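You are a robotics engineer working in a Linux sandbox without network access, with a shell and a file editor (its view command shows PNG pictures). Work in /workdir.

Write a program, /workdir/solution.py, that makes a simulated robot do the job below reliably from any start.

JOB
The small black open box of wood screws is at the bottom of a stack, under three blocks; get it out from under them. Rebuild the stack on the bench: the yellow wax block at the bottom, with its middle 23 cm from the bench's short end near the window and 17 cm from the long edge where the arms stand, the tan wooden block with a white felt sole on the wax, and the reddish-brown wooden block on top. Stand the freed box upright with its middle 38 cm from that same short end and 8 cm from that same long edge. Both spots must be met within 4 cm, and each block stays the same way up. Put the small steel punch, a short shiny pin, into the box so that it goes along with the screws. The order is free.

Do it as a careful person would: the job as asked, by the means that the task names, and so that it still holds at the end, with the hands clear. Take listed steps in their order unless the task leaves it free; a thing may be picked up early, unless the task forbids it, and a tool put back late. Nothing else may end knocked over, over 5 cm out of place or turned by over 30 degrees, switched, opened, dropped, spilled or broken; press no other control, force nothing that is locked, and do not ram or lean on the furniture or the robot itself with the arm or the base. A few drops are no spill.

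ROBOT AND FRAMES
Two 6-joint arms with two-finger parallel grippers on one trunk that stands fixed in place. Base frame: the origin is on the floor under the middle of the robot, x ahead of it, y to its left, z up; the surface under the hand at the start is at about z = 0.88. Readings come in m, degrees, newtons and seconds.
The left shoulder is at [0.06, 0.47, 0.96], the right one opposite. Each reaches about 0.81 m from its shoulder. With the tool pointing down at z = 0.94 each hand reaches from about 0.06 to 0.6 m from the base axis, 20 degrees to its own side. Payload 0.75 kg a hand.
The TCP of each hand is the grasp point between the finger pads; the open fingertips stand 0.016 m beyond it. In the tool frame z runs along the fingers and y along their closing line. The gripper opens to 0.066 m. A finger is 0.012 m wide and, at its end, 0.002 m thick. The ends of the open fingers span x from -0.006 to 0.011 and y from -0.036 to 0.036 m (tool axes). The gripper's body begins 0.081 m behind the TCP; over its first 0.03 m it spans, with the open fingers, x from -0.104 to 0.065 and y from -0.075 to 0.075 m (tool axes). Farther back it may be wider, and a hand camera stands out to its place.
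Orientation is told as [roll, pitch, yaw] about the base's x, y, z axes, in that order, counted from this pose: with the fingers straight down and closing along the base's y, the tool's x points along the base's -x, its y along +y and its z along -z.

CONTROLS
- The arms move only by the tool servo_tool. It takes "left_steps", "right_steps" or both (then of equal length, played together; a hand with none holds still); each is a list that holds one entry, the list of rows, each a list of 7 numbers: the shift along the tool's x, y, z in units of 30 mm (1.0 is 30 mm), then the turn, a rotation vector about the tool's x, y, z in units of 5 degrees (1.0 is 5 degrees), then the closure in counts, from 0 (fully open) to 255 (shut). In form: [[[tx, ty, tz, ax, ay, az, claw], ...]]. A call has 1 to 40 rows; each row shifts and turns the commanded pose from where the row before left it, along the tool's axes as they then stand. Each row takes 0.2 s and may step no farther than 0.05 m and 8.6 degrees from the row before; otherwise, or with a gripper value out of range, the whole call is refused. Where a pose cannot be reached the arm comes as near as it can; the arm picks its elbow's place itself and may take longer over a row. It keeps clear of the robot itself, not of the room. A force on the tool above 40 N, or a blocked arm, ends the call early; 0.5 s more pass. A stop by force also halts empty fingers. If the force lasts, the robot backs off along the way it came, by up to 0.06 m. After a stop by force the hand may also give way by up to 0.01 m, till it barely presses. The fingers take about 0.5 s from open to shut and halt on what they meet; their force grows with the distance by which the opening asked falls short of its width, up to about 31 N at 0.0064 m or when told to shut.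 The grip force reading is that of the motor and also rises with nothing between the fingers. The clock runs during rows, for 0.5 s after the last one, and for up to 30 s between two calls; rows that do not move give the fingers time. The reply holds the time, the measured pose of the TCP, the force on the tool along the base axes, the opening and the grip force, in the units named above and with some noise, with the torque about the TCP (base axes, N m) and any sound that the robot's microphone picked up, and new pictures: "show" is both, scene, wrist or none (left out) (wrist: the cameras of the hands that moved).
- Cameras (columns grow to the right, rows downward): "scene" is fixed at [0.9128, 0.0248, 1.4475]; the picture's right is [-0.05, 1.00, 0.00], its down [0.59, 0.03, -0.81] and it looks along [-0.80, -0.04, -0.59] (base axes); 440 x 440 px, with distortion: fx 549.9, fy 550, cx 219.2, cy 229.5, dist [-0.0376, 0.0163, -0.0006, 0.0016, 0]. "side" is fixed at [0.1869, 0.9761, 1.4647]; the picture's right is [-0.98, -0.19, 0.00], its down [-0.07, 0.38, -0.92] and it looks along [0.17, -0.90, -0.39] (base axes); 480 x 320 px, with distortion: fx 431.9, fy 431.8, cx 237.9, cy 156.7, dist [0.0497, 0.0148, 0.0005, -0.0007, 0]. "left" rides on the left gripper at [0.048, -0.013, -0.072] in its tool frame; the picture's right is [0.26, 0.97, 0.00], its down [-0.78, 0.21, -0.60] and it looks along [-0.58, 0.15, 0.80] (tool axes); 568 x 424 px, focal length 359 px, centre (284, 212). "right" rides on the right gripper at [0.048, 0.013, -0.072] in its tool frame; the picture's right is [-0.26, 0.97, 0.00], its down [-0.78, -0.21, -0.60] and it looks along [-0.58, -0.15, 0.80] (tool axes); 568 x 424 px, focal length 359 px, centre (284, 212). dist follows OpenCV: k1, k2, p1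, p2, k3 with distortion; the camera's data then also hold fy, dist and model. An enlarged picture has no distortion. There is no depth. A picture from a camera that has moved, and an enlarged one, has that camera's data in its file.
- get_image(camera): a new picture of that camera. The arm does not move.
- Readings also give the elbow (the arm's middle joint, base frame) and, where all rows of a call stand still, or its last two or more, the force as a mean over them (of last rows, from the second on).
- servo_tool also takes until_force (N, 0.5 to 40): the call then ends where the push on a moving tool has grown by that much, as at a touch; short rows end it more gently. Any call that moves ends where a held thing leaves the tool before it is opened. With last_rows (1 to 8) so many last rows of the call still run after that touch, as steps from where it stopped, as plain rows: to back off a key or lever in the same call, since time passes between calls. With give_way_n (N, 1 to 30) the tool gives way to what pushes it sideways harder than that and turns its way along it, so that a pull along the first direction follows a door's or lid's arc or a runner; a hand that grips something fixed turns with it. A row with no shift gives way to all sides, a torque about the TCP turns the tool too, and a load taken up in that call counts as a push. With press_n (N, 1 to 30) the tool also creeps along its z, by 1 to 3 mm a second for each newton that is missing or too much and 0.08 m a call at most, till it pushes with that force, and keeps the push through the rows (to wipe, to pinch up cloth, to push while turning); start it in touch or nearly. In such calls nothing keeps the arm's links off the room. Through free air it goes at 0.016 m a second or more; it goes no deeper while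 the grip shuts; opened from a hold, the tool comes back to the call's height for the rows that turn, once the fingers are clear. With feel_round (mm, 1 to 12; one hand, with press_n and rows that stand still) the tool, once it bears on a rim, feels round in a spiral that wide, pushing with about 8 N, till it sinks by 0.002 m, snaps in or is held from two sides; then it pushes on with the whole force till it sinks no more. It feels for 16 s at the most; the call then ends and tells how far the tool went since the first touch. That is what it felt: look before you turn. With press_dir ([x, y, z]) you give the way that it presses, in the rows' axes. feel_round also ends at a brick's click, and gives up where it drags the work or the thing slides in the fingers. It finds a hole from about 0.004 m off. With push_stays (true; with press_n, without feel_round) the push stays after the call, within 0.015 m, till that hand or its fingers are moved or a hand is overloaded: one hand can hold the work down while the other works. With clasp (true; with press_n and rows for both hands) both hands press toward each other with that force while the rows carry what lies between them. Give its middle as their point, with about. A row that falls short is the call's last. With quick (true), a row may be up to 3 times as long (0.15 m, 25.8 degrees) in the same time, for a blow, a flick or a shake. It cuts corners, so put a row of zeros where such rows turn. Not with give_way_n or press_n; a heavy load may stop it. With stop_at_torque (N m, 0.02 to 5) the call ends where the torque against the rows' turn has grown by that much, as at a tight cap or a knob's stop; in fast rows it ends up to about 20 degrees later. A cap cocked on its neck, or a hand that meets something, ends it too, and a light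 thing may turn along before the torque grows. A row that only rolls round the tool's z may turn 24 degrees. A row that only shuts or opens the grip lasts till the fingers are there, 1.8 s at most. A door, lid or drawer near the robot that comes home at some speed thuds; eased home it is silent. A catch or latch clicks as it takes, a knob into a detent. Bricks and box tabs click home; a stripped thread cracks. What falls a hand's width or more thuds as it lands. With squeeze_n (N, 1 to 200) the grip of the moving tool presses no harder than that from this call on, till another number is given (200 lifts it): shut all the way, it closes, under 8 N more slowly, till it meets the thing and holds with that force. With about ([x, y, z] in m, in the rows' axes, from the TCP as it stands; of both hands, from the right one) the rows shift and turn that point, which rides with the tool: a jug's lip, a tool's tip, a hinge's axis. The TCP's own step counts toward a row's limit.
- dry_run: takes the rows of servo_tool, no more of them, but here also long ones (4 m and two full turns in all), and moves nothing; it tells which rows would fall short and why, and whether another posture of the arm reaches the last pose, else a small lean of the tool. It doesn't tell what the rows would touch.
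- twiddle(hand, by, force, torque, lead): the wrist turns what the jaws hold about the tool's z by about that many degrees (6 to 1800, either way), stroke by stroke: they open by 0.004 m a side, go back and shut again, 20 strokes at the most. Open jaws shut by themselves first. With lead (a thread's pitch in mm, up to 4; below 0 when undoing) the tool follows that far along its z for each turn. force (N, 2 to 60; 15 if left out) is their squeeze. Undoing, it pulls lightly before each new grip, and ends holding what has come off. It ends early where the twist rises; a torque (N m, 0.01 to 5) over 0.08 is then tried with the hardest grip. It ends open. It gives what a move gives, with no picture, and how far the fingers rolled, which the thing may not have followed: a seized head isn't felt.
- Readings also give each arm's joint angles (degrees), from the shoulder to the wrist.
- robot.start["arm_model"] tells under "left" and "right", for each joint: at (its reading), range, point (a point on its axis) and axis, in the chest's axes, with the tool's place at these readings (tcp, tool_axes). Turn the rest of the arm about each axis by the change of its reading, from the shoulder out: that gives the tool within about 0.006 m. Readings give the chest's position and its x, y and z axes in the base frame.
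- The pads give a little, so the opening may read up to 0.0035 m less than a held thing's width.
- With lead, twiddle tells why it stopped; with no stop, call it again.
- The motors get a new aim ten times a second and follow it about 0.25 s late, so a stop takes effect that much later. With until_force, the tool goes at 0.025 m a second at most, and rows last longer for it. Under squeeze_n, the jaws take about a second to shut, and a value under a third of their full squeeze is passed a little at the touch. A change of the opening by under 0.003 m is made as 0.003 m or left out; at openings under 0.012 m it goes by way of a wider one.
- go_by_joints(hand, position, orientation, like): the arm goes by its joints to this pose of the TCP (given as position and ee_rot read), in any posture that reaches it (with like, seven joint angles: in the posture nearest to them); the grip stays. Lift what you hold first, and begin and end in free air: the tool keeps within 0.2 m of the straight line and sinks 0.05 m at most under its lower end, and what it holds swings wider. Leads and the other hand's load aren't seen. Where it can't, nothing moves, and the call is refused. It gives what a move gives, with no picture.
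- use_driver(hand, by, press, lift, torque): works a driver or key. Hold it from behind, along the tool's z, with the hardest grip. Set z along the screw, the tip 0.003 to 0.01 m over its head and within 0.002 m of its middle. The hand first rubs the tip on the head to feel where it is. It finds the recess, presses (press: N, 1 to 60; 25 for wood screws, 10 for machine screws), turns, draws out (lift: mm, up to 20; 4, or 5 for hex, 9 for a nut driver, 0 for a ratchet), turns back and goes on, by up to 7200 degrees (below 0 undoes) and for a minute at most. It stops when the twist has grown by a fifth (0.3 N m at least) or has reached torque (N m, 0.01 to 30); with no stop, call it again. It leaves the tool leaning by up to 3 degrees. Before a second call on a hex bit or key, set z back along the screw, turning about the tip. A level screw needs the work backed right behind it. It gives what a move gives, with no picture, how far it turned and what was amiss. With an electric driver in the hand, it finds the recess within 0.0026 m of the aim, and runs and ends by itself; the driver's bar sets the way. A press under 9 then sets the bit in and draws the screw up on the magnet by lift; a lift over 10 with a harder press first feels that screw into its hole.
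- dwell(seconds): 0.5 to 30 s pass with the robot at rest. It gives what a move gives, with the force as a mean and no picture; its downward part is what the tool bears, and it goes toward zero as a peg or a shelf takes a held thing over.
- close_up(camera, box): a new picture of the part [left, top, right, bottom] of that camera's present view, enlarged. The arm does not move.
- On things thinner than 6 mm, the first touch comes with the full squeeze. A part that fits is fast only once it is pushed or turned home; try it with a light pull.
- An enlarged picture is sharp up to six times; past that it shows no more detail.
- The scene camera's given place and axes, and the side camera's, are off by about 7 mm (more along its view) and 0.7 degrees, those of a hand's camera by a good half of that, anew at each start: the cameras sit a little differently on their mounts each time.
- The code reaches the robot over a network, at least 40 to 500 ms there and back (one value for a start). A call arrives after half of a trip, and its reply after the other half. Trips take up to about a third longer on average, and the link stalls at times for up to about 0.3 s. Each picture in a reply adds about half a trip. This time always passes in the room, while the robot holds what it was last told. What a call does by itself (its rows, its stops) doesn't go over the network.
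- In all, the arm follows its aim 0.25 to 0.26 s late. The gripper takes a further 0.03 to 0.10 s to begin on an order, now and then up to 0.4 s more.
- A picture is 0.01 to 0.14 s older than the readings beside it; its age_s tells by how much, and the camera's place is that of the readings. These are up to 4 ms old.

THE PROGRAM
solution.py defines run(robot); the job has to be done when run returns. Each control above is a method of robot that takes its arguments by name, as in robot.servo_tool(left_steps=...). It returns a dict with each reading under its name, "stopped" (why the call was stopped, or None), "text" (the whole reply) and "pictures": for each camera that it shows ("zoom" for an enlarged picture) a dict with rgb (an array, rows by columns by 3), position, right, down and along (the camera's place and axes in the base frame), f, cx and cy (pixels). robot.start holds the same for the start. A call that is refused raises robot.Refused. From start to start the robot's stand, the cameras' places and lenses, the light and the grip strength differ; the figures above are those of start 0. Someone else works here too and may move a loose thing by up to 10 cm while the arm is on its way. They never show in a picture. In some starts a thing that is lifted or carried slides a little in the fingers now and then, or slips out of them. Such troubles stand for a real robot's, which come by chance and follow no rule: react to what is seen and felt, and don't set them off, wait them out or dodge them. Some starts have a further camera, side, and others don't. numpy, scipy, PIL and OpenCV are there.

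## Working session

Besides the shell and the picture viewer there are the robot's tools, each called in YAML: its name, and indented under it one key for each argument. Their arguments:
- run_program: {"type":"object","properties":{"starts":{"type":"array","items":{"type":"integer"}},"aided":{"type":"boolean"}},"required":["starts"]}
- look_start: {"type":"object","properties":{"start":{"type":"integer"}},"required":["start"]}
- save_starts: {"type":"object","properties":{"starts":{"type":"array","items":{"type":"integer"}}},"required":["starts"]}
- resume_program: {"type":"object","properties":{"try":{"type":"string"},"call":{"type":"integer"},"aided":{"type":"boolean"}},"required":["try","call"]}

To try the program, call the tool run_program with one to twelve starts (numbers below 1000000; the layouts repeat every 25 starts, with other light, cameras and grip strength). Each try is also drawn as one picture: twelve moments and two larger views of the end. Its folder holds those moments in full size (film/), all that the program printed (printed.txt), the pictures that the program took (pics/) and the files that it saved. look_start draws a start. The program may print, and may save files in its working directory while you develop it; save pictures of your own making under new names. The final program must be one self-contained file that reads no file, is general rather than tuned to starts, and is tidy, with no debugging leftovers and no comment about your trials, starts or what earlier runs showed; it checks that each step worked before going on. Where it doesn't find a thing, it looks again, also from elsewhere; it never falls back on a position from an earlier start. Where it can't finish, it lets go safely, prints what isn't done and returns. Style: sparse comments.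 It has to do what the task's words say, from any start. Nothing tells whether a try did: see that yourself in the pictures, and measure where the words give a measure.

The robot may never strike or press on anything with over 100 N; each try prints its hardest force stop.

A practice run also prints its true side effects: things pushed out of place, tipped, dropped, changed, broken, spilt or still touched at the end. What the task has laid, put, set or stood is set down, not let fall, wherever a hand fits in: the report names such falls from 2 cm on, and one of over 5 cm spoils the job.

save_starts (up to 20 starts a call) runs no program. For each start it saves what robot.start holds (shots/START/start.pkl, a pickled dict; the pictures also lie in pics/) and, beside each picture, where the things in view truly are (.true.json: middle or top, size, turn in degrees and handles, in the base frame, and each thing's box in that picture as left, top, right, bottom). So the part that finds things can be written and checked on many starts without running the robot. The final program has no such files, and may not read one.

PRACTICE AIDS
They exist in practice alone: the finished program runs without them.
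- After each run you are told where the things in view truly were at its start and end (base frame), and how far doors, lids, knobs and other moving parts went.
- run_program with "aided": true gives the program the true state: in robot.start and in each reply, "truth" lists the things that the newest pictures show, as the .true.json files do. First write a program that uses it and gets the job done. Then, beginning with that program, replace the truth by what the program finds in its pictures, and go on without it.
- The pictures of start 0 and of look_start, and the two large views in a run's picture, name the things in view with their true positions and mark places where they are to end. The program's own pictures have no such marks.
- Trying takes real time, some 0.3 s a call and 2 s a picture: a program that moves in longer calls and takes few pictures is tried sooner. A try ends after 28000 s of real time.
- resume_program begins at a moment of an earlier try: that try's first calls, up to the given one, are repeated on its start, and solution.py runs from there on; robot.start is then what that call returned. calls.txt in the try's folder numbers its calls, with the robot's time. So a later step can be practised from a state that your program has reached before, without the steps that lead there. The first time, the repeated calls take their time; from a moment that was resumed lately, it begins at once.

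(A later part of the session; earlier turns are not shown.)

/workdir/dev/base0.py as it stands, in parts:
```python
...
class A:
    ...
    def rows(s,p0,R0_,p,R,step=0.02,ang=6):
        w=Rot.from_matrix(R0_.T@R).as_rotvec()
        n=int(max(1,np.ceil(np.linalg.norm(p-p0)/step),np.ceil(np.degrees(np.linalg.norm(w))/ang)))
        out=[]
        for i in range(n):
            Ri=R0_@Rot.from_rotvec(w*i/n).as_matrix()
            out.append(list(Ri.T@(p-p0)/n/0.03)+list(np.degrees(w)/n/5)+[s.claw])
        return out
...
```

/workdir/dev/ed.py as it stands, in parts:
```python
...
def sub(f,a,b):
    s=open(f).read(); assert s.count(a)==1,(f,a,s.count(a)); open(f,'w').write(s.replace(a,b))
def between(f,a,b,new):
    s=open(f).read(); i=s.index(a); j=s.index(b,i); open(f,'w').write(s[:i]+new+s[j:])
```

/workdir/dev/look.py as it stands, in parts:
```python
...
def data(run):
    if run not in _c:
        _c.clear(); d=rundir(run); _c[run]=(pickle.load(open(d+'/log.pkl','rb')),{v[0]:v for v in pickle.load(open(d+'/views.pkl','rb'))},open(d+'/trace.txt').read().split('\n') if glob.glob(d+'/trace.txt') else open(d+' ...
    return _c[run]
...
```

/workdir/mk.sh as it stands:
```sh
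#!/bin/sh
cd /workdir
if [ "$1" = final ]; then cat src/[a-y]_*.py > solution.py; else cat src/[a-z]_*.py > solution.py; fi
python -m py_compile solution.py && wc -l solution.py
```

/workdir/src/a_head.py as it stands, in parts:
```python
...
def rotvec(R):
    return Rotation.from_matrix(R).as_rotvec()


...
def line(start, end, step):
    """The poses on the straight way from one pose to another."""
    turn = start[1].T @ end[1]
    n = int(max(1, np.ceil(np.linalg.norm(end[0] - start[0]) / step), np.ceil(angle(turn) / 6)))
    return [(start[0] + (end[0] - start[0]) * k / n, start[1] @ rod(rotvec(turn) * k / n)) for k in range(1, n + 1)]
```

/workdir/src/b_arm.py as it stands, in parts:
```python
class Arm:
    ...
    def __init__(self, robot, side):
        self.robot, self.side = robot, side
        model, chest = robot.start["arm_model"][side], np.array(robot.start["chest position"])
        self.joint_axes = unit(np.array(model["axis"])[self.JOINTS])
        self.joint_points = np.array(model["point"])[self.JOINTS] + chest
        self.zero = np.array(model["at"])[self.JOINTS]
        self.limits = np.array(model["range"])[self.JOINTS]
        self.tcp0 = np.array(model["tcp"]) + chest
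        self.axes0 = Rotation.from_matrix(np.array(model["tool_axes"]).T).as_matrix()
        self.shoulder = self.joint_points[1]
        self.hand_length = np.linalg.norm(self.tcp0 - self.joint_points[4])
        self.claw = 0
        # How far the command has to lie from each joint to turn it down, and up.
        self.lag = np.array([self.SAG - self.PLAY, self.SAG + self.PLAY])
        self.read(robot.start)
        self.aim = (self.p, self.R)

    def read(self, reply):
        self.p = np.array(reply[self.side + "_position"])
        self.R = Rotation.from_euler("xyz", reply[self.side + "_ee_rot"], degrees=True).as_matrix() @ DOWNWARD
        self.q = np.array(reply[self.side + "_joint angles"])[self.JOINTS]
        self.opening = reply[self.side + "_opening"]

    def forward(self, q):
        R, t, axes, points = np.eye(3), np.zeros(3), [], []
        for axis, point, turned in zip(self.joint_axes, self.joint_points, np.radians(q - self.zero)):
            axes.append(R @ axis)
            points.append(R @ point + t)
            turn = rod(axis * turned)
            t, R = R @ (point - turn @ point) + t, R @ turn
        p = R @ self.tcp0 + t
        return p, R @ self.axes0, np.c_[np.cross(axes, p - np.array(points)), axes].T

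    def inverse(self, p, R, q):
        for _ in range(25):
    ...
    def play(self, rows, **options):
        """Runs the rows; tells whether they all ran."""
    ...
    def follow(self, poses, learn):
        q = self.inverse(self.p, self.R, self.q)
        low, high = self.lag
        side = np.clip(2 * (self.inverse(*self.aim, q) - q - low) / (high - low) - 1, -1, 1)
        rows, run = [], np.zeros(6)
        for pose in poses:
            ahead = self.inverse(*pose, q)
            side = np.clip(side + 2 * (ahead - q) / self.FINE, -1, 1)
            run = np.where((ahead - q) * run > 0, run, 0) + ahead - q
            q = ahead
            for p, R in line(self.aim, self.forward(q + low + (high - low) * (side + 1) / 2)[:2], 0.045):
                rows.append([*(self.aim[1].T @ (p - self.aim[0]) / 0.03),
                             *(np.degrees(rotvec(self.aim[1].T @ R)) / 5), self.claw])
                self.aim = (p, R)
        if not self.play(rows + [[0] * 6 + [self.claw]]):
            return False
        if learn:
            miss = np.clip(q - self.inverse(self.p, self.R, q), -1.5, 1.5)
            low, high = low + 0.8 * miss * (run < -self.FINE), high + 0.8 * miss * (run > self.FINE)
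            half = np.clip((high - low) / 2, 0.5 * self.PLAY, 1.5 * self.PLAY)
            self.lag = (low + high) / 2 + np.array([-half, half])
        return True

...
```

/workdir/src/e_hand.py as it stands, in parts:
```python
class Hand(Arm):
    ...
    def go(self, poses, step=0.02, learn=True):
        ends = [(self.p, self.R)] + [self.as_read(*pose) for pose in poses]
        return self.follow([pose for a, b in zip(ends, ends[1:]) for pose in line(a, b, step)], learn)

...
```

```bash
cd /workdir; cat src/c_sight.py src/d_things.py
```

```text
# A finger's outline in the tool frame, with y counted outward from its pad.
FINGER = np.array([[9.6, 0, 15.6], [-0.2, 0, 15.6], [-18.5, 5.1, -35], [9.6, 2.1, 15.6], [17.8, 19.9, -25]]) / 1000
KNUCKLE = np.array([[30, 3, -48], [30, 40, -48], [-10, 40, -55], [-10, 3, -55]]) / 1000
FINGER_EDGES = [(0, 1, np.linspace(0.15, 0.85, 8)), (1, 2, np.linspace(0.03, 1, 20)), (3, 4, np.linspace(0.05, 0.75, 20))]


def both_fingers(points, opening):
    return np.array([points * [1, side, 1] + [0, side * opening / 2, 0] for side in (1, -1)])


def sample(image, uv):
    flat = np.asarray(uv, np.float32).reshape(-1, uv.shape[-2], 2)
    values = cv2.remap(image, flat[..., 0], flat[..., 1], cv2.INTER_LINEAR, borderMode=cv2.BORDER_REPLICATE)
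    return values.reshape(uv.shape[:-1] + image.shape[2:])


def tints(colour):
    """How much lighter, redder and yellower than the bench's wood, in logs."""
    red, green, blue = np.moveaxis(np.log(np.maximum(colour, 0.01)), -1, 0)
    return green, red - green, green - blue


def robust_step(errors, x, spread, noise):
    """One reweighted Gauss-Newton step on errors(x), with x held to zero by its spread."""
    now = errors(x)
    J = np.array([(errors(x + 0.01 * d) - now) / 0.01 for d in np.diag(spread)]).T
    weight = 1 / (noise ** 2 + now ** 2)
    normal = J.T @ (J * weight[:, None]) + np.eye(len(x))
    return x - spread * np.linalg.solve(normal, J.T @ (weight * now) + x / spread)


class View:
    """A hand camera's picture with its colours told in parts of the bench wood's."""

    def __init__(self, picture, tool, mount, opening):
        self.tool = tool
        self.position, self.axes = tool[0] + tool[1] @ mount[0], tool[1] @ mount[1]
        self.K = np.array([[picture["f"], 0, picture["cx"] - 0.5], [0, picture["f"], picture["cy"] - 0.5], [0, 0, 1]])
        self.rgb = cv2.GaussianBlur(picture["rgb"].astype(np.float32), (0, 0), 0.8)
        self.free = np.zeros(self.rgb.shape[:2], np.uint8)
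        self.free[3:-3, 3:-3] = 1
        for a, b, c, e, d in self.project(both_fingers(FINGER, opening) @ tool[1].T + tool[0]):
            self.hide(np.array([a, b, b + 900 * unit(c - b), e + 900 * unit(d - e), e]), 4)
        for outline in self.project(both_fingers(KNUCKLE, opening) @ tool[1].T + tool[0]):
            self.hide(outline, 4)
        red, green, blue = self.rgb.transpose(2, 0, 1)
        wooden = (self.free > 0) & (red > 90) & (red > green) & (green > 1.2 * blue)
        self.colour = (self.rgb + 12) / (np.median(self.rgb[wooden if wooden.any() else self.free > 0], axis=0) + 12)

    def project(self, points):
        seen = (points - self.position) @ self.axes @ self.K.T
        return seen[..., :2] / np.maximum(seen[..., 2:], 0.01)

    def on_level(self, uv, z):
        rays = np.concatenate([uv, np.ones_like(uv[..., :1])], -1) @ np.linalg.inv(self.K).T @ self.axes.T
        return self.position + rays * (z - self.position[2]) / np.minimum(rays[..., 2:], -0.01)

    def hide(self, outline, margin):
        outline = np.int32(np.round(outline))
        cv2.fillPoly(self.free, [outline], 0)
        cv2.polylines(self.free, [outline], True, 0, 2 * margin)

    def shows(self, points):
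        return sample(self.free, self.project(points)) > 0

    def flatten(self, image, middle, yaw, size, step):
        """The image as seen from straight above on the level of middle, and a map back to the room."""
        along, across = rot_z(yaw)[:, :2].T * step
        plane = np.c_[along, across, middle - (size - 1) / 2 * (along + across)]
        H = self.K @ self.axes.T @ (plane - np.outer(self.position, [0, 0, 1]))
        return cv2.warpPerspective(image, H, (size, size), flags=cv2.INTER_LINEAR | cv2.WARP_INVERSE_MAP), plane


def measure_mount(picture, mount, opening):
    """Shifts the camera's mount till the fingers' outlines fit; also tells how well they do."""
    view = View(picture, (np.zeros(3), np.eye(3)), mount, opening)
    light = np.sqrt(view.rgb[..., 0])
    spread = np.array([0.004] * 3 + [0.005] * 3)

    def outlines(x):
        view.position, view.axes = mount[0] + x[:3], rod(x[3:]) @ mount[1]
        spots, normals = [], []
        for uv in view.project(both_fingers(FINGER, opening)):
            for a, b, parts in FINGER_EDGES:
                normal = unit((uv[b] - uv[a])[::-1] * [1, -1])
                spots.append(uv[a] + np.outer(parts, uv[b] - uv[a]))
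                normals.append(np.tile(normal * np.sign(normal @ (uv[a] - uv.mean(0))), (len(parts), 1)))
        return np.vstack(spots), np.vstack(normals)

    x = np.zeros(6)
    for reach in (45, 35, 25, 16, 10, 6, 4, 4):
        spots, normals = outlines(x)
        offsets = np.arange(-reach, reach + 0.1, 0.25)
        profile = sample(light, spots[:, None] + offsets[:, None] * normals[:, None])
        rise = profile[:, 8:] - profile[:, :-8]
        edges = spots + offsets[4:-4][rise.argmax(1), None] * normals
        good = rise.max(1) > 1

        def errors(y):
            at, outward = outlines(y)
            return ((edges - at) * outward).sum(1)[good]
        for _ in range(3):
            x = robust_step(errors, x, spread, reach / 8)
    return (mount[0] + x[:3], rod(x[3:]) @ mount[1]), np.sum(np.abs(errors(x)) < 1) / len(good)


CORNERS = np.array([[x, y, z] for z in (1, -1) for x, y in ((1, 1), (-1, 1), (-1, -1), (1, -1))])
CONTRASTS = np.float32([[0, 2, 0], [1, -2, 1.5], [0, 0, -1.5]])


def ramp(value, zero, one):
    return np.clip((value - zero) / (one - zero), 0, 1)


def shifted(image, rows, columns):
    return cv2.warpAffine(image, np.float32([[1, 0, -columns], [0, 1, -rows]]), image.shape[::-1])


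class Block:
    """A rounded cuboid, found by its colour and its outline."""

    def __init__(self, name, size, rounding, likeness, stands_out=1.0, trust=0.5):
        self.name, self.size, self.rounding = name, np.array(size), rounding
        self.likeness, self.stands_out, self.trust = likeness, stands_out, trust
        self.face = self.size[:2]
        self.centre, self.axes, self.seen = None, np.eye(3), False

    @property
    def yaw(self):
        return bearing(self.axes[:, 0])

    @property
    def top(self):
        return self.centre[2] + self.size[2] / 2

    def corners(self):
        return self.centre + CORNERS * self.size / 2 @ self.axes.T

    def underside(self):
        return np.array([[x, y, -1] for x in np.linspace(-1, 1, 5) for y in (-1, 0, 1)]) * self.size / 2

    def guesses(self, view, around, radius, tops, yaws, count):
        """The level poses at which the top face best matches the picture."""
        step = 0.001 if radius < 0.05 else 0.0018
        size = int((2 * radius + self.face[0] + 0.02) / step)
        length, width = np.round(self.face / step).astype(int)
        layers = np.dstack([view.colour @ CONTRASTS, self.likeness(view.colour)])
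        within = np.hypot(*(np.indices((size, size)) - (size - 1) / 2)) * step < radius
        found = []
        for top in tops:
            for yaw in yaws:
                middle = np.r_[around[:2], top - self.rounding]
                flat, plane = view.flatten(layers, middle, yaw, size, step)
                free = np.float32(view.flatten(view.free, middle, yaw, size, step)[0])
                sides = []
                for axis, span, gap in ((0, length, self.face[1]), (1, width, self.face[0])):
                    def along(image, n):
                        return cv2.blur(image, (1, n) if axis else (n, 1))
                    rise = along(cv2.Sobel(flat[..., :3], -1, axis, 1 - axis), 7) / 4
                    edge = np.sqrt(np.einsum("ijk,ijk->ij", rise, rise))
                    edge = along(np.where(cv2.erode(free, None) > 0, edge / (edge + 0.06), 0.3), span - 4)
                    edge = cv2.dilate(edge, np.ones((1, 3) if axis else (3, 1)))
                    sides += [shifted(edge, *np.roll([way * gap / 2 / step, 0], axis)) for way in (1, -1)]
                (inside, seen), (wide, wide_seen) = [
                    [cv2.boxFilter(layer, -1, (length + more, width + more), normalize=False)
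                     for layer in (flat[..., 3] * free, free)] for more in (0, 10)]
                ring = (wide - inside) / (wide_seen - seen + 1)
                score = np.prod(sides, 0) ** 0.25 * inside / (seen + 1) * (1 - self.stands_out * ring)
                score *= within * ramp(seen / length / width, 0.3, 0.8)
                row, column = np.unravel_index(score.argmax(), score.shape)
                centre = plane @ [column, row, 1]
                found.append((score.max(), np.r_[centre[:2], top - self.size[2] / 2], rot_z(yaw)))
        best = []
        for guess in sorted(found, key=lambda g: -g[0]):
            if len(best) < count and all(np.linalg.norm(guess[1] - other[1]) > 0.004 for other in best):
                best.append(guess)
        return best

    def lines(self, eye):
        """The straight parts of the outline seen from eye, as (start, end, outward), in the thing's own axes."""
        corners = CORNERS * (self.size / 2 - self.rounding)
        sight = unit(corners - eye)
        frame = Rotation.align_vectors([UP], [unit(-eye)])[0].apply(sight)
        hull = corners[cv2.convexHull(np.float32(frame[:, :2] / frame[:, 2:]), returnPoints=False).ravel()]
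        for start, end in zip(hull, np.roll(hull, 1, 0)):
            outward = unit(np.cross(end - start, start - eye))
            outward *= np.sign(outward @ start)
            yield start + self.rounding * outward, end + self.rounding * outward, outward

    def response(self, profile):
        """How strong an edge lies at each place of the profiles, and how much it looks like this thing's own."""
        strength = np.linalg.norm((np.roll(profile, -4, 1) - np.roll(profile, 4, 1)) @ CONTRASTS, axis=2)
        like = self.likeness(profile)
        inner, outer = np.maximum(np.roll(like, 12, 1), 0.9 * np.roll(like, 36, 1)), np.roll(like, -12, 1)
        return strength, (0.1 + 0.9 * inner) * (1 - 0.9 * self.stands_out * outer)

    def best_fit(self, view, guesses, expected):
        """The pose that fits best, if any does; one close to an expected place needs less proof."""
        starts = [guess[1:] for guess in guesses if guess[0] > 0.35]
        best = (0.55, None)
        for start in starts + [(self.centre, self.axes)] * expected:
            centre, axes, seen, match = self.fit(view, *start)
            match += 0.2 * expected * np.exp(-(np.linalg.norm(centre - self.centre) / 0.007) ** 2)
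            if seen > 0.6 and match > best[0]:
                best = (match, (centre, axes))
        return best[1]

    def fit(self, view, centre, axes):
        """Moves a pose till the outline lies on the picture's edges; also tells how much of it is seen and matched."""
        def posed(x):
            return centre + x[:3], rod(x[3:]) @ axes

        def pixels(x, points):
            at, turned = posed(x)
            return view.project(at + points @ turned.T)

        x = np.zeros(6)
        for reach in (9, 7, 5, 4, 3, 2.5, 2.5):
            at, turned = posed(x)
            offsets = np.arange(-reach - 9, reach + 9.1, 0.25)
            parts = []
            for start, end, outward in self.lines((view.position - at) @ turned):
                a, b, beyond = pixels(x, np.array([start, end, start + 0.002 * outward]))
                n = int(min(np.linalg.norm(b - a) / 3, 120))
                if n < 5:
                    continue
                normal = unit((b - a)[::-1] * [1, -1])
                normal *= np.sign(normal @ (beyond - a))
                points = np.linspace(start, end, n + 2)[1:-1]
                spots = pixels(x, points)
                profile = sample(view.colour, spots[:, None] + offsets[:, None] * normal)
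                free = sample(view.free, spots) > 0
                parts.append((points, spots, np.tile(normal, (n, 1)), cv2.blur(profile, (1, 5)), free))
            if not parts:
                return centre, axes, 0.0, 0.0
            points, spots, normals, profile, free = (np.concatenate(p) for p in zip(*parts))
            strength, own = self.response(profile)
            peak = (strength >= np.roll(strength, 1, 1)) & (strength > np.roll(strength, -1, 1)) & (abs(offsets) <= reach)
            worth = peak * own * strength / (strength + 0.05) * np.exp(-(offsets / reach) ** 2)
            edges = spots + offsets[worth.argmax(1), None] * normals
            good = free & (worth.max(1) > 0.12)

            def errors(y):
                return ((edges - pixels(y, points)) * normals).sum(1)[good]
            for _ in range(2):
                x = robust_step(errors, x, np.repeat([0.0017, 0.02], 3), reach / 4)
        match = np.sum(worth.max(1)[good] * np.exp(-(errors(x) / 1.2) ** 2)) / max(free.sum(), 1)
        return *posed(x), free.mean(), match


def waxy(colour):
    light, red, yellow = tints(colour)
    return ramp(yellow - 1.3 * red, 0.1, 0.22) * ramp(light, -1.2, -0.7)


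def tan(colour):
    light, red, yellow = tints(colour)
    return (1 - waxy(colour)) * ramp(red, 0.17, 0.1) * ramp(light, -1.0, -0.55)


def reddish(colour):
    light, red, yellow = tints(colour)
    return ramp(red - 0.4 * yellow, 0.07, 0.17) * ramp(light, -1.7, -1.2)


def grey(colour):
    light, red, yellow = tints(colour)
    return np.maximum(ramp(yellow, -0.15, -0.3) * ramp(light, 0.0, -0.2), ramp(light, -1.0, -1.4))


class Box(Block):
    """The open box, found by its dark inside and the light line of its rim."""

    def __init__(self, name, size, rim):
        super().__init__(name, size, 0.0, grey, 0.3, 0.35)
        self.face = np.array(rim)

    def lines(self, eye):
        rim = CORNERS[:4] * np.r_[self.face, self.size[2]] / 2
        for start, end in zip(rim, np.roll(rim, 1, 0)):
            trim = 0.005 * unit(end - start)
            yield start + trim, end - trim, unit((start + end) * [1, 1, 0])

    def response(self, profile):
        light = profile[..., 1:].mean(2)
        rise = np.maximum(np.roll(light, -4, 1) - np.roll(light, 4, 1), 0)
        return rise / 3, 0.1 + 0.9 * np.roll(grey(profile), 14, 1)

    def glimpse(self, view):
        """Puts its place right by the dark patch that shows beyond shut fingers; tells whether that is there."""
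        step, size = 0.001, 201
        middle, shape = np.r_[self.centre[:2], self.top], np.round(self.face / step).astype(int) + 3
        dark, plane = view.flatten((2 * grey(view.colour) - 1) * view.free, middle, self.yaw, size, step)
        inside, wide = (cv2.boxFilter(dark, -1, shape + more, normalize=False) for more in (0, 20))
        off = np.hypot(*(np.indices((size, size)) - size // 2)) * step
        score = (2 * inside - wide) * (off < 0.025) * (1 - 2 * off)
        row, column = np.unravel_index(score.argmax(), score.shape)
        if inside[row, column] < 1000 or inside[row, column] - wide[row, column] < 300:
            return False
        self.centre = np.r_[(plane @ [column, row, 1])[:2], self.centre[2]]
        return True


class Pin(Block):
    """The punch, found as a short steel-grey stripe with wood all round it."""

    def __init__(self, name, size):
        super().__init__(name, size, 0.0, None)

    def spot(self, view, around, radius, yaws):
        step = 0.001
        size = int((2 * radius + 0.08) / step)
        red, _, blue = view.colour.transpose(2, 0, 1)
        woodiness = np.clip(2 * red - blue, 0, 1) * ramp(blue / red, 2, 1.3)
        layers = np.dstack([woodiness, ramp(blue, 0.45, 0.75), np.float32(view.free)])
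        within = np.hypot(*(np.indices((size, size)) - (size - 1) / 2)) * step < radius
        best = (0.0, None, None)
        for yaw in yaws:
            flat, plane = view.flatten(layers, around, yaw, size, step)
            wood, bright, free = cv2.split(cv2.blur(flat, (15, 3)))
            sides = np.minimum(shifted(wood, 9, 0), shifted(wood, -9, 0))
            stripe = np.maximum(sides - wood, 0) * bright * (cv2.erode(free, np.ones((19, 1))) > 0.9)
            thirds = np.array([shifted(stripe, 0, k) for k in (-15, 0, 15)])
            beyond = np.maximum(shifted(stripe, 0, 33), shifted(stripe, 0, -33))
            score = within * ((thirds.min(0) + thirds.mean(0)) / 2 - 0.7 * beyond)
            row, column = np.unravel_index(score.argmax(), score.shape)
            if score.max() > best[0]:
                best = (score.max(), plane @ [column, row, 1], rot_z(yaw))
        return best


def borders(view, middle, yaw, radius):
    """Seen from above: how well the next 6 cm of each place match the bench's long edge, and its short end."""
    step = 0.0015
    size = int((2 * radius + 0.14) / step)
    light, red, yellow = tints(view.colour)
    wood = ramp(light, -0.6, -0.35) * ramp(red, 0.18, 0.1) * np.interp(yellow, [-0.5, -0.35, -0.12, -0.04], [0, 0.6, 0.65, 1])
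    flat, plane = view.flatten(np.dstack([np.exp(light), yellow, wood]), middle, yaw, size, step)
    free = np.float32(cv2.erode(view.flatten(view.free, middle, yaw, size, step)[0], np.ones((7, 7))))
    maps = []
    for turn in (np.asarray, np.transpose):
        *shades, wood = (cv2.blur(np.ascontiguousarray(turn(flat[..., k])), (1, 7)) for k in range(3))
        jump = sum(np.maximum(np.minimum(*[shifted(shade, 0, k) - shifted(shade, 0, -k) for k in (1.5, 4)]), 0)
                   for shade in shades)
        match = ramp(jump, 0.03, 0.1) * (0.9 + 0.1 * jump) * shifted(wood, 0, 6)
        found, seen = (cv2.blur(np.ascontiguousarray(layer), (1, 40)) for layer in (match * turn(free), turn(free)))
        maps.append(turn(shifted(found / np.maximum(seen, 0.75), 23, 0)))
    within = np.hypot(*(np.indices((size, size)) - (size - 1) / 2)) * step < radius
    return maps[0] * within, maps[1] * within, plane


def find_border(view, middle, radius, yaws, corner):
    """The best match for the bench's corner, or for its long edge alone, as (score, point, yaw)."""
    found = []
    for yaw in yaws:
        long_edge, short_end, plane = borders(view, middle, yaw, radius)
        score = np.sqrt(abs(long_edge * short_end)) if corner else long_edge
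        row, column = np.unravel_index(score.argmax(), score.shape)
        found.append((score.max(), plane @ [column, row, 1], yaw))
    return max(found, key=lambda match: match[0])
```

```bash
cd /workdir; cat src/z_record.py; cat dev/look.py dev/calls.py dev/ed.py; ls runs | tail -20
```

```text
_say = print
_TRACE = []


def _note(*a):
    _TRACE.append(" ".join(str(x) for x in a))


class _Recorder:
    def __init__(self, robot):
        self._r, self.log, self.t = robot, [], 0
        self.start, self.Refused = robot.start, robot.Refused
        self.truth = {t["name"]: t for t in robot.start.get("truth", [])}

    def __getattr__(self, name):
        f = getattr(self._r, name)

        def call(**k):
            try:
                r = f(**k)
            except self.Refused as e:
                self.log.append((name, k, {"refused": str(e)}))
                _note("   [refused]", name, e)
                raise
            self.log.append((name, k, r))
            self.t = r.get("time", self.t)
            self.truth.update({t["name"]: t for t in r.get("truth", [])})
            extra = [l for l in r.get("text", "").split("\n") if not l.startswith(("left_", "right_", "time", "chest")) and "allow a turn" not in l and not l.startswith("stops so far")]
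            if name in ("servo_tool", "go_by_joints", "dwell") and (extra or r.get("stopped")):
                _note("   !![%d t=%s]" % (len(self.log), r.get("time")), r.get("stopped"), [e[:200] for e in extra])
            return r
        return call


_NAMES = {"wax block": "beeswax block", "tan block": "waxing block", "reddish-brown block": "cherry block", "box": "box of wood screws", "punch": "centre punch"}
_mm = lambda v: "(" + " ".join("%.0f" % (1000 * x) for x in v) + ")"


def _wrap(cls, name, after=None, before=False):
    f = getattr(cls, name)

    def g(self, *a, **k):
        things = [x.name for x in a if isinstance(x, Block)][:1]
        if before:
            _note("%d t=%.0f > %s %s" % (len(REC.log), REC.t, name, *(things or [""])))
        r = f(self, *a, **k)
        if after:
            _note("%d   %s %s %s" % (len(REC.log), name, *(things or [""]), after(self, r, *a, **k)))
        return r
    setattr(cls, name, g)


def _track(job, r, hand, thing, view=None):
    t = REC.truth.get(_NAMES[thing.name])
    s = "%s %s %s yaw %.0f q %s tw %s" % (hand.side[0], "ok" if r else "FAIL", _mm(thing.centre), thing.yaw, _Q.get("q"), np.round(np.degrees(rotvec(hand.twist)), 1))
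    if hand.load is thing:
        s += " tilt %.0f" % np.degrees(np.arccos(min(1, thing.axes[2, 2])))
    if t:
        s += " err %s %.0f tilt %s" % (_mm(thing.centre - t["centre"]), wrapped(thing.yaw - t["yaw"], 90), t["tilt"])
    return s


_Q = {}
_fit, _best, _spot, _border, _look = Block.fit, Block.best_fit, Pin.spot, find_border, Hand.look
VIEWS, FITS = [], []


def _fit2(self, *a):
    r = _fit(self, *a)
    _Q["f"].append((round(float(r[3]), 2), round(float(r[2]), 2)))
    return r


def _best2(self, view, guesses, *a):
    _Q["f"] = []
    _Q["prior"] = (self.name, self.centre, self.axes, self.seen, a)
    r = _best(self, view, guesses, *a)
    FITS.append((len(REC.log), *_Q["prior"], r))
    _Q["q"] = "%.2f %s" % (guesses[0][0], max(_Q["f"], default=None))
    return r


def _spot2(self, *a):
    r = _spot(self, *a)
    _Q["q"] = "%.2f" % r[0]
    return r


def find_border(*a):
    r = _border(*a)
    _note(len(REC.log), "  border %.2f" % r[0], _mm(r[1]), r[2])
    return r


def _look2(self):
    v = _look(self)
    VIEWS.append((len(REC.log), self.side, v.tool, self.mount, self.opening, dict(REC.truth)))
    return v


Block.fit, Block.best_fit, Pin.spot, Hand.look = _fit2, _best2, _spot2, _look2
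_wrap(Job, "track", _track)
_wrap(Job, "scan", lambda j, r, h, t, *a: "%s %s" % (r, _Q.get("q")))
_wrap(Job, "align", lambda j, r, h, t, g, height, w: "%s h=%.3f at %s lean %.0f" % (r, height, _mm(h.at), np.degrees(np.arccos(-h.axes[2, 2]))))
_wrap(Hand, "grasp", lambda h, r, *a: "%s %.1f at %s" % (r, h.opening * 1000, _mm(h.at)))
_wrap(Hand, "touch_down", lambda h, r, p, *a: "%s %s open %.1f" % (r, _mm(h.at - p), h.opening * 1000))
_wrap(Hand, "swing", lambda h, r, *a: "%s %s" % (r, _mm(h.at)))
_glimpse = Box.glimpse


def _glimpse2(self, view):
    before = self.centre
    r = _glimpse(self, view)
    _note(len(REC.log), "  glimpse", r if r else "FAIL", _mm(self.centre - before))
    FITS.append((len(REC.log), "glimpse", before, self.axes, True, (), r))
    return r


Box.glimpse = _glimpse2
_wrap(Job, "match_hands", lambda j, r: _mm(j.left.shift))
for _n in ("restack", "search", "stand_box", "stow_punch", "clear_hands", "find_corner"):
    _wrap(Job, _n, before=True)
_run = run


def run(robot):
    import pickle
    global REC
    REC = _Recorder(robot)
    try:
        _run(REC)
    finally:
        fails = [l.split()[0] for l in _TRACE if "FAIL" in l]
        _say("calls %d t=%.0f fails at %s; %s" % (len(REC.log), REC.t, ",".join(fails), "; ".join(l[:70].strip() for l in _TRACE if "!!" in l or "> search" in l and "punch" not in l or "refused" in l)))
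        if REC.truth:
            REC.get_image(camera="scene")
            T = REC.truth
            c = np.array(T["assembly end"]["top"])[:2] - [0.35, 0.64]
            w, t, r, b, p = (np.array(T[n]["centre"]) for n in _NAMES.values())
            _say("wax", _mm(w[:2] - c - STACK_SPOT), "tan", _mm(t - w), "red", _mm(r - t), "box", _mm(b[:2] - c - BOX_SPOT), "punch", _mm(p - b))
            _note("true corner", _mm(c))
        open("trace.txt", "w").write("\n".join(_TRACE) + "\n")
        pickle.dump((robot.start, REC.log), open("log.pkl", "wb"))
        pickle.dump(VIEWS, open("views.pkl", "wb"))
        pickle.dump(FITS, open("fits.pkl", "wb"))
"""helpers on recorded runs of the full program"""
import pickle,glob,cv2,numpy as np
from mod import load_src
from mont import mont
S=load_src()
np.set_printoptions(precision=3,suppress=True,linewidth=190)
NAMES={"wax": "beeswax block", "tan": "waxing block", "red": "cherry block", "box": "box of wood screws", "punch": "centre punch"}
def rundir(run): return sorted(glob.glob(f'/workdir/runs/{run}')+glob.glob(f'/workdir/runs/{run}_*'))[0]
_c={}
def data(run):
    if run not in _c:
        _c.clear(); d=rundir(run); _c[run]=(pickle.load(open(d+'/log.pkl','rb')),{v[0]:v for v in pickle.load(open(d+'/views.pkl','rb'))},open(d+'/trace.txt').read().split('\n') if glob.glob(d+'/trace.txt') else open(d+'/printed.txt').read().split('\n'))
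    return _c[run]
def view(run,n):
    (st,L),V,_=data(run); _,side,tool,mount,op,truth=V[n][:6]; p=L[n-1][2]['pictures'][side]
    return S.View(p,tool,mount,op),p['rgb'][...,::-1].copy(),truth
def things():
    return dict(wax=S.Block("wax block", [0.070, 0.048, 0.024], 0.003, S.waxy),tan=S.Block("tan block", [0.080, 0.056, 0.024], 0.003, S.tan, stands_out=0.0),red=S.Block("reddish-brown block", [0.085, 0.045, 0.017], 0.0005, S.reddish, trust=0.25),box=S.Box("box", [0.112, 0.072, 0.052], rim=[0.097, 0.058]),punch=S.Pin("punch", [0.053, 0.013, 0.010]))
def draw(im,view,th,c,A,col=(0,255,0)):
    for a,b,_ in th.lines((view.position-c)@A):
        uv=view.project(c+np.array([a,b])@A.T); cv2.line(im,np.int32(uv[0]*16),np.int32(uv[1]*16),col,1,16,4)
def show(items,cols=3,sc=0.7):
    mont([view(r,n)[1] for r,n in items],cols,'/workdir/dev/o.png',sc,[f'{r} {n}' for r,n in items])
from look import *
import sys
def calls(run,lo,hi):
    (st,L),V,_=data(run)
    for i in range(lo,hi+1):
        n,k,r=L[i-1]
        if n=='get_image': continue
        s='left' if 'left_steps' in k or k.get('hand')=='left' else 'right'
        rows=np.array(k[s+'_steps'][0]) if s+'_steps' in k else np.zeros((1,7))
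        R=S.Rotation.from_euler('xyz',r[s+'_ee_rot'],degrees=True).as_matrix()@S.DOWNWARD
        print(i,n[:5],s[0],len(rows),'cmd',(R@rows[:,:3].sum(0)*30).round(1),'->',(np.array(r[s+'_position'])*1000).round(1),np.array(r[s+'_ee_rot']),'F',r[s+'_wrist_force'],'op %.1f'%(r[s+'_opening']*1000),'STOP' if r.get('stopped') else '')
if __name__=='__main__': calls(sys.argv[1],int(sys.argv[2]),int(sys.argv[3]))
A,B,C,D,H,J,Z=('/workdir/src/'+f for f in('a_head.py','b_arm.py','c_sight.py','d_things.py','e_hand.py','f_job.py','z_record.py'))
def sub(f,a,b):
    s=open(f).read(); assert s.count(a)==1,(f,a,s.count(a)); open(f,'w').write(s.replace(a,b))
def between(f,a,b,new):
    s=open(f).read(); i=s.index(a); j=s.index(b,i); open(f,'w').write(s[:i]+new+s[j:])
010_start21
010_start22
010_start23
010_start24
011_start17
011_start18
011_start21
011_start23
011_start24
011_start25
011_start26
011_start28
012_start21
012_start23
012_start29
012_start30
012_start31
012_start32
012_start33
012_start34
```

```bash
cd /workdir; for s in 21 23 30; do echo == $s; cat runs/012_start$s/printed.txt | head -20; grep -n -A14 'stow_punch' runs/012_start$s/trace.txt | cut -c1-190 | tail -12; done; tail -25 runs/012_start30/trace.txt | cut -c1-200
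```

```text
== 21
calls 169 t=277 fails at 86; 
wax (-7 16) tan (-2 2 24) red (-1 0 20) box (-9 16) punch (-1 -6 -18)
46-86   track punch l FAIL (400 101 885) yaw 0 q 0.07 tw [-1.1  0.   0. ] err (62 43 0) -13 tilt 86
47-86 t=148 > search punch
48-88   scan punch True 0.74
49-90   track punch l ok (345 55 885) yaw 24 q 0.81 tw [-1.1  0.   0. ] err (7 -3 0) 11 tilt 86
50-90 t=154 > stand_box 
51-92   track box l ok (483 -26 900) yaw -0 q 0.87 (0.68, 1.0) tw [-2.  0. -0.] err (3 -6 -6) -0 tilt 0
52-96   track box l ok (483 -28 903) yaw -1 q 0.72 (0.71, 0.78) tw [-2.5 -0.2 -0. ] err (3 -8 -3) -1 tilt 0
53-96   align box True h=0.040 at (477 9 955) lean 42
54-100   grasp box True 2.9 at (477 7 920)
55-112   touch_down  True (2 -1 1) open 2.9
56-117   track box l ok (348 175 902) yaw -0 q 0.86 (0.71, 1.0) tw [-3.  -0.1 -0. ] err (7 -6 -4) -0 tilt 0
57-119   track punch l ok (345 54 885) yaw 24 q 0.82 tw [-3.  -0.1 -0. ] err (7 -4 0) 11 tilt 86
== 23
Not done: stand the box on its spot; put the punch into the box (the left arm is held up on its way).
calls 132 t=216 fails at 38; !![115 t=183.4] stopped in row 4 (left hand): the force on the tool; !![116 t=185.7] stopped in row 9 (left hand): the force on the tool; !![117 t=188.2] stopped in row 10 (left hand): the force on the too; !![118 t=190.8] stopped in row 10 (left hand): the force on the too; !![119 t=193.5] stopped in row 11 (left hand): the force on the too
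wax (-10 8) tan (2 3 24) red (1 -1 20) box (114 -2) punch (-65 117 -21)
51-101   track punch l ok (409 103 885) yaw 0 q 0.73 tw [-0.7 -0.1  0. ] err (5 3 0) 0 tilt 86
52-101 t=165 > stand_box 
53-103   track box l ok (484 -21 900) yaw -0 q 0.86 (0.65, 1.0) tw [-1.2 -0.2  0. ] err (4 -1 -6) -0 tilt 0
54-107   track box l ok (484 -23 904) yaw -1 q 0.73 (0.68, 0.78) tw [-1.4 -0.6 -0. ] err (4 -3 -2) -1 tilt 0
55-107   align box True h=0.040 at (478 13 955) lean 42
56-111   grasp box True 2.7 at (480 13 920)
57-   !![115 t=183.4] stopped in row 4 (left hand): the force on the tool passed its limit at 40 N (the readings are from after the stop); the commanded pose is now the measured one ['stoppe
58-   !![116 t=185.7] stopped in row 9 (left hand): the force on the tool passed its limit at 40 N (the readings are from after the stop); the commanded pose is now the measured one ['stoppe
59-   !![117 t=188.2] stopped in row 10 (left hand): the force on the tool passed its limit at 40 N (the readings are from after the stop); the commanded pose is now the measured one ['stopp
60-   !![118 t=190.8] stopped in row 10 (left hand): the force on the tool passed its limit at 40 N (the readings are from after the stop); the commanded pose is now the measured one ['stopp
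61-   !![119 t=193.5] stopped in row 11 (left hand): the force on the tool passed its limit at 40 N (the readings are from after the stop); the commanded pose is now the measured one ['stopp
62-119 t=194 > clear_hands 
== 30
Not done: stand the box on its spot; put the punch into the box (the left arm is held up on its way).
calls 131 t=216 fails at 67; !![117 t=189.1] stopped in row 2 (left hand): the force on the tool; !![118 t=190.8] stopped in row 6 (left hand): the force on the tool; !![119 t=192.8] stopped in row 8 (left hand): the force on the tool; !![120 t=195.3] stopped in row 10 (left hand): the force on the too; !![121 t=197.3] stopped in row 7 (left hand): the force on the tool; !![122 t=198.9] stopped in row 5 (left hand): the force on the tool
wax (5 -10) tan (0 0 24) red (1 1 20) box (115 -9) punch (-66 124 -21)
52-105   track punch l ok (402 106 885) yaw 3 q 0.72 tw [0.4 0.1 0. ] err (-2 6 0) 3 tilt 86
53-105 t=173 > stand_box 
54-107   track box l ok (478 -14 904) yaw 3 q 0.87 (0.64, 1.0) tw [0.5 0.1 0. ] err (-2 6 -2) 3 tilt 0
55-111   track box l ok (479 -17 907) yaw 2 q 0.68 (0.62, 0.79) tw [ 1.2 -0.2  0. ] err (-1 3 1) 2 tilt 0
56-111   align box True h=0.040 at (472 20 958) lean 42
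57-114   grasp box True 2.7 at (474 17 926)
58-   !![117 t=189.1] stopped in row 2 (left hand): the force on the tool passed its limit at 40 N (the readings are from after the stop); the commanded pose is now the measured one ['stoppe
59-   !![118 t=190.8] stopped in row 6 (left hand): the force on the tool passed its limit at 40 N (the readings are from after the stop); the commanded pose is now the measured one ['stoppe
60-   !![119 t=192.8] stopped in row 8 (left hand): the force on the tool passed its limit at 40 N (the readings are from after the stop); the commanded pose is now the measured one ['stoppe
61-   !![120 t=195.3] stopped in row 10 (left hand): the force on the tool passed its limit at 40 N (the readings are from after the stop); the commanded pose is now the measured one ['stopp
62-   !![121 t=197.3] stopped in row 7 (left hand): the force on the tool passed its limit at 40 N (the readings are from after the stop); the commanded pose is now the measured one ['stoppe
63-   !![122 t=198.9] stopped in row 5 (left hand): the force on the tool passed its limit at 40 N (the readings are from after the stop); the commanded pose is now the measured one ['stoppe
82   track reddish-brown block r ok (449 -174 952) yaw -92 q 0.78 (0.84, 0.84) tw [-0.   2.6  0. ] tilt 0 err (-2 3 -2) -1 tilt 1
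88   touch_down  True (-1 2 -2) open 44.1
92   track reddish-brown block r ok (449 -172 934) yaw -92 q 0.84 (0.78, 1.0) tw [0.2 2.5 0. ] err (-2 2 -2) 0 tilt 0
94   track box r ok (479 -15 904) yaw 0 q 0.74 (0.76, 0.86) tw [1.  2.1 0. ] err (-1 5 -2) 0 tilt 0
97   swing  True (453 -2 1043)
99   track box l ok (483 -26 904) yaw 3 q 0.83 (0.59, 1.0) tw [0.4 0.1 0. ] err (3 -6 -2) 3 tilt 0
99   match_hands  (-4 11 0)
99 t=150 > stow_punch 
99 t=150 > search punch
102   scan punch True 0.67
105   track punch l ok (402 106 885) yaw 3 q 0.72 tw [0.4 0.1 0. ] err (-2 6 0) 3 tilt 86
105 t=173 > stand_box 
107   track box l ok (478 -14 904) yaw 3 q 0.87 (0.64, 1.0) tw [0.5 0.1 0. ] err (-2 6 -2) 3 tilt 0
111   track box l ok (479 -17 907) yaw 2 q 0.68 (0.62, 0.79) tw [ 1.2 -0.2  0. ] err (-1 3 1) 2 tilt 0
111   align box True h=0.040 at (472 20 958) lean 42
114   grasp box True 2.7 at (474 17 926)
   !![117 t=189.1] stopped in row 2 (left hand): the force on the tool passed its limit at 40 N (the readings are from after the stop); the commanded pose is now the measured one ['stopped in row 2 (l
   !![118 t=190.8] stopped in row 6 (left hand): the force on the tool passed its limit at 40 N (the readings are from after the stop); the commanded pose is now the measured one ['stopped in row 6 (l
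   !![119 t=192.8] stopped in row 8 (left hand): the force on the tool passed its limit at 40 N (the readings are from after the stop); the commanded pose is now the measured one ['stopped in row 8 (l
   !![120 t=195.3] stopped in row 10 (left hand): the force on the tool passed its limit at 40 N (the readings are from after the stop); the commanded pose is now the measured one ['stopped in row 10 
   !![121 t=197.3] stopped in row 7 (left hand): the force on the tool passed its limit at 40 N (the readings are from after the stop); the commanded pose is now the measured one ['stopped in row 7 (l
   !![122 t=198.9] stopped in row 5 (left hand): the force on the tool passed its limit at 40 N (the readings are from after the stop); the commanded pose is now the measured one ['stopped in row 5 (l
122 t=199 > clear_hands 
127   touch_down  True (3 -2 -4) open 2.7
true corner (275 -395)
```

```bash
cd /workdir/dev; cat > e1.py <<'EOF'
from ed import *
sub(B,"""        self.claw = 0
""","""        self.claw, self.strained = 0, False
""")
sub(B,"""                self.aim = (self.p, self.R)
                return False
        return True

    def follow(self, poses, learn):
""","""                self.aim = (self.p, self.R)
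                self.strained |= "force" in str(reply["stopped"])
                return False
        return True

    @staticmethod
    def by_turns(q, ahead):
        \"\"\"Near full stretch, shoulder and elbow turning against each other read as a push; so they take turns.\"\"\"
        change = ahead - q
        if change[1] * change[2] >= 0 or min(q[2], ahead[2]) > 50:
            return [ahead]
        ends, stairs = np.linspace(q, ahead, int(abs(change[2]) / 2) + 2), []
        for start, end in zip(ends, ends[1:]):
            raised = np.r_[start[0], np.minimum(start, end)[1:3] - 0.2, start[3:]]
            stairs += [raised, raised, end, end]
        return stairs

    def follow(self, poses, learn, laden):
""")
between(B,"        for pose in poses:\n            ahead","        if not self.play(rows + ","""        for pose in poses:
            goal = self.inverse(*pose, q)
            for ahead in self.by_turns(q, goal) if laden or self.strained else [goal]:
                side = np.clip(side + 2 * (ahead - q) / self.FINE, -1, 1)
                run = np.where((ahead - q) * run >= 0, run, 0) + ahead - q
                q = ahead
                for p, R in line(self.aim, self.forward(q + low + (high - low) * (side + 1) / 2)[:2], 0.045):
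                    rows.append([*(self.aim[1].T @ (p - self.aim[0]) / 0.03),
                                 *(np.degrees(rotvec(self.aim[1].T @ R)) / 5), self.claw])
                    self.aim = (p, R)
""")
sub(H,"""        return self.follow([pose for a, b in zip(ends, ends[1:]) for pose in line(a, b, step)], learn)""",
"""        way = [pose for a, b in zip(ends, ends[1:]) for pose in line(a, b, step)]
        return self.follow(way, learn, isinstance(self.load, Box))""")
EOF
python e1.py; cd ..; ./mk.sh; python - <<'EOF'
import sys; sys.path.insert(0,'/workdir/dev')
from look import *
(st,L),V,_=data('012_start23')
for i in range(108,118):
    n,k,r=L[i-1]
    print(i,n,r.get('left_joint angles'),r.get('left_wrist_force'),r.get('stopped'))
EOF
```

```text
1269 solution.py
108 servo_tool [57.9, 41.5, 0.0, 55.7, -39.0, 64.4, -110.6] [4.6, -8.8, -5.6] None
109 servo_tool [57.6, 42.7, 0.0, 60.3, -40.8, 59.4, -107.6] [1.9, -2.8, 6.0] None
110 servo_tool [57.7, 43.4, 0.0, 59.5, -40.8, 59.9, -107.7] [-12.4, 22.8, -1.5] None
111 servo_tool [57.7, 43.4, 0.0, 59.5, -40.9, 59.8, -107.7] [-0.8, 2.2, 5.0] None
112 servo_tool [58.0, 43.5, 0.0, 57.9, -39.2, 62.2, -109.8] [-0.9, 3.3, -14.3] None
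113 servo_tool [57.8, 43.4, 0.0, 56.9, -39.5, 62.2, -110.0] [0.0, -0.6, -14.1] None
114 servo_tool [57.8, 43.4, 0.0, 57.2, -39.9, 62.1, -109.5] [18.8, -31.5, -7.6] None
115 servo_tool [58.4, 43.0, 0.0, 59.1, -40.0, 62.5, -109.1] [-14.3, 21.7, -5.8] stopped in row 4 (left hand): the force on the tool passed its limit at 40 N (the readings are from after the stop); the commanded pose is now the measured one
116 servo_tool [58.5, 43.1, 0.0, 57.9, -39.4, 64.3, -110.6] [-8.4, 13.5, -4.3] stopped in row 9 (left hand): the force on the tool passed its limit at 40 N (the readings are from after the stop); the commanded pose is now the measured one
117 servo_tool [58.6, 43.1, 0.0, 57.0, -39.0, 65.8, -111.7] [-11.1, 17.6, -6.4] stopped in row 10 (left hand): the force on the tool passed its limit at 40 N (the readings are from after the stop); the commanded pose is now the measured one
```

run_program:
  starts: [21,23,30]
  aided: true

```text
start 21: the program ran to its end; ended at 233 s after 145 calls; force stops 0; side effects: none; picture: runs/013_start21/film.png
truly, at the start (base frame, m): beeswax block middle [0.48, -0.02, 0.985], turned -90.0 degrees; assembly end top [0.625, 0.245, 0.88], turned -90.0 degrees; waxing block middle [0.48, -0.02, 0.961], turned -90.0 degrees; cherry block middle [0.48, -0.02, 0.94], turned -90.0 degrees; box of wood screws middle [0.48, -0.02, 0.906], turned 0.0 degrees; centre punch middle [0.404, 0.1, 0.885], turned -90.0 degrees; near stile middle [0.59, -0.042, 0.885], turned 180.0 degrees
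truly, at the end (base frame, m): beeswax block middle [0.436, -0.149, 0.892], turned -87.0 degrees; assembly end top [0.625, 0.245, 0.88], turned -90.0 degrees; waxing block middle [0.437, -0.147, 0.916], turned -87.0 degrees; cherry block middle [0.439, -0.146, 0.936], turned -87.0 degrees; box of wood screws middle [0.344, -0.003, 0.906], turned 1.0 degrees; centre punch middle [0.34, -0.007, 0.888], turned -88.0 degrees; drying sticker middle [0.585, 0.465, 0.889], turned -90.0 degrees; back panel insert middle [0.655, 0.365, 0.9], turned -1.0 degrees; near stile middle [0.59, -0.042, 0.885], turned 180.0 degrees; back panel insert middle [0.671, 0.353, 0.903], turned 2.0 degrees
calls 144 t=233 fails at ; 
wax (-9 16) tan (1 2 24) red (2 1 20) box (-11 12) punch (-4 -4 -18)

start 23: the program ran to its end; ended at 203 s after 117 calls; force stops 5, the hardest at 40 N; side effects: none; picture: runs/013_start23/film.png
truly, at the start (base frame, m): beeswax block middle [0.48, -0.02, 0.985], turned -90.0 degrees; assembly end top [0.625, 0.245, 0.88], turned -90.0 degrees; waxing block middle [0.48, -0.02, 0.961], turned -90.0 degrees; cherry block middle [0.48, -0.02, 0.94], turned -90.0 degrees; box of wood screws middle [0.48, -0.02, 0.906], turned 0.0 degrees; centre punch middle [0.404, 0.1, 0.885], turned -90.0 degrees; near stile middle [0.59, -0.042, 0.885], turned 180.0 degrees
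truly, at the end (base frame, m): beeswax block middle [0.433, -0.158, 0.892], turned -84.0 degrees; assembly end top [0.625, 0.245, 0.88], turned -90.0 degrees; waxing block middle [0.429, -0.157, 0.916], turned -84.0 degrees; cherry block middle [0.429, -0.158, 0.936], turned -84.0 degrees; box of wood screws middle [0.471, -0.02, 0.906], turned -1.0 degrees; centre punch middle [0.404, 0.1, 0.885], turned -90.0 degrees; drying sticker middle [0.585, 0.465, 0.889], turned -90.0 degrees; back panel insert middle [0.655, 0.365, 0.9], turned -1.0 degrees; near stile middle [0.59, -0.042, 0.885], turned 180.0 degrees
Not done: stand the box on its spot; put the punch into the box (the left arm is held up on its way).
calls 116 t=203 fails at 23; !![102 t=170.5] stopped in row 5 (left hand): the force on the tool; !![103 t=172.9] stopped in row 9 (left hand): the force on the tool; !![104 t=175.3] stopped in row 9 (left hand): the force on the tool; !![105 t=176.6] stopped in row 3 (left hand): the force on the tool; !![106 t=178.6] stopped in row 7 (left hand): the force on the tool
wax (-12 7) tan (-4 1 24) red (0 -1 20) box (116 -5) punch (-67 120 -21)

start 30: the program ran to its end; ended at 204 s after 120 calls; force stops 5, the hardest at 40 N; side effects: none; picture: runs/013_start30/film.png
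truly, at the start (base frame, m): beeswax block middle [0.48, -0.02, 0.985], turned -90.0 degrees; assembly end top [0.625, 0.245, 0.88], turned -90.0 degrees; waxing block middle [0.48, -0.02, 0.961], turned -90.0 degrees; cherry block middle [0.48, -0.02, 0.94], turned -90.0 degrees; box of wood screws middle [0.48, -0.02, 0.906], turned 0.0 degrees; centre punch middle [0.404, 0.1, 0.885], turned -90.0 degrees; near stile middle [0.59, -0.043, 0.885], turned 180.0 degrees
truly, at the end (base frame, m): beeswax block middle [0.447, -0.173, 0.892], turned -91.0 degrees; assembly end top [0.625, 0.245, 0.88], turned -90.0 degrees; waxing block middle [0.446, -0.172, 0.916], turned -91.0 degrees; cherry block middle [0.446, -0.172, 0.936], turned -91.0 degrees; box of wood screws middle [0.454, -0.023, 0.906], turned -1.0 degrees; centre punch middle [0.404, 0.1, 0.885], turned -90.0 degrees; drying sticker middle [0.585, 0.465, 0.889], turned -90.0 degrees; back panel insert middle [0.655, 0.365, 0.9], turned -1.0 degrees; back panel insert middle [0.671, 0.353, 0.903], turned 2.0 degrees; near stile middle [0.59, -0.043, 0.885], turned 180.0 degrees
Not done: stand the box on its spot; put the punch into the box (the left arm is held up on its way).
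calls 119 t=203 fails at ; !![103 t=173.3] stopped in row 5 (left hand): the force on the tool; !![104 t=175.8] stopped in row 10 (left hand): the force on the too; !![105 t=178.3] stopped in row 9 (left hand): the force on the tool; !![106 t=179.5] stopped in row 3 (left hand): the force on the tool; !![107 t=182.8] stopped in row 14 (left hand): the force on the too
wax (2 -8) tan (-1 1 24) red (0 0 20) box (99 -8) punch (-50 123 -21)
```

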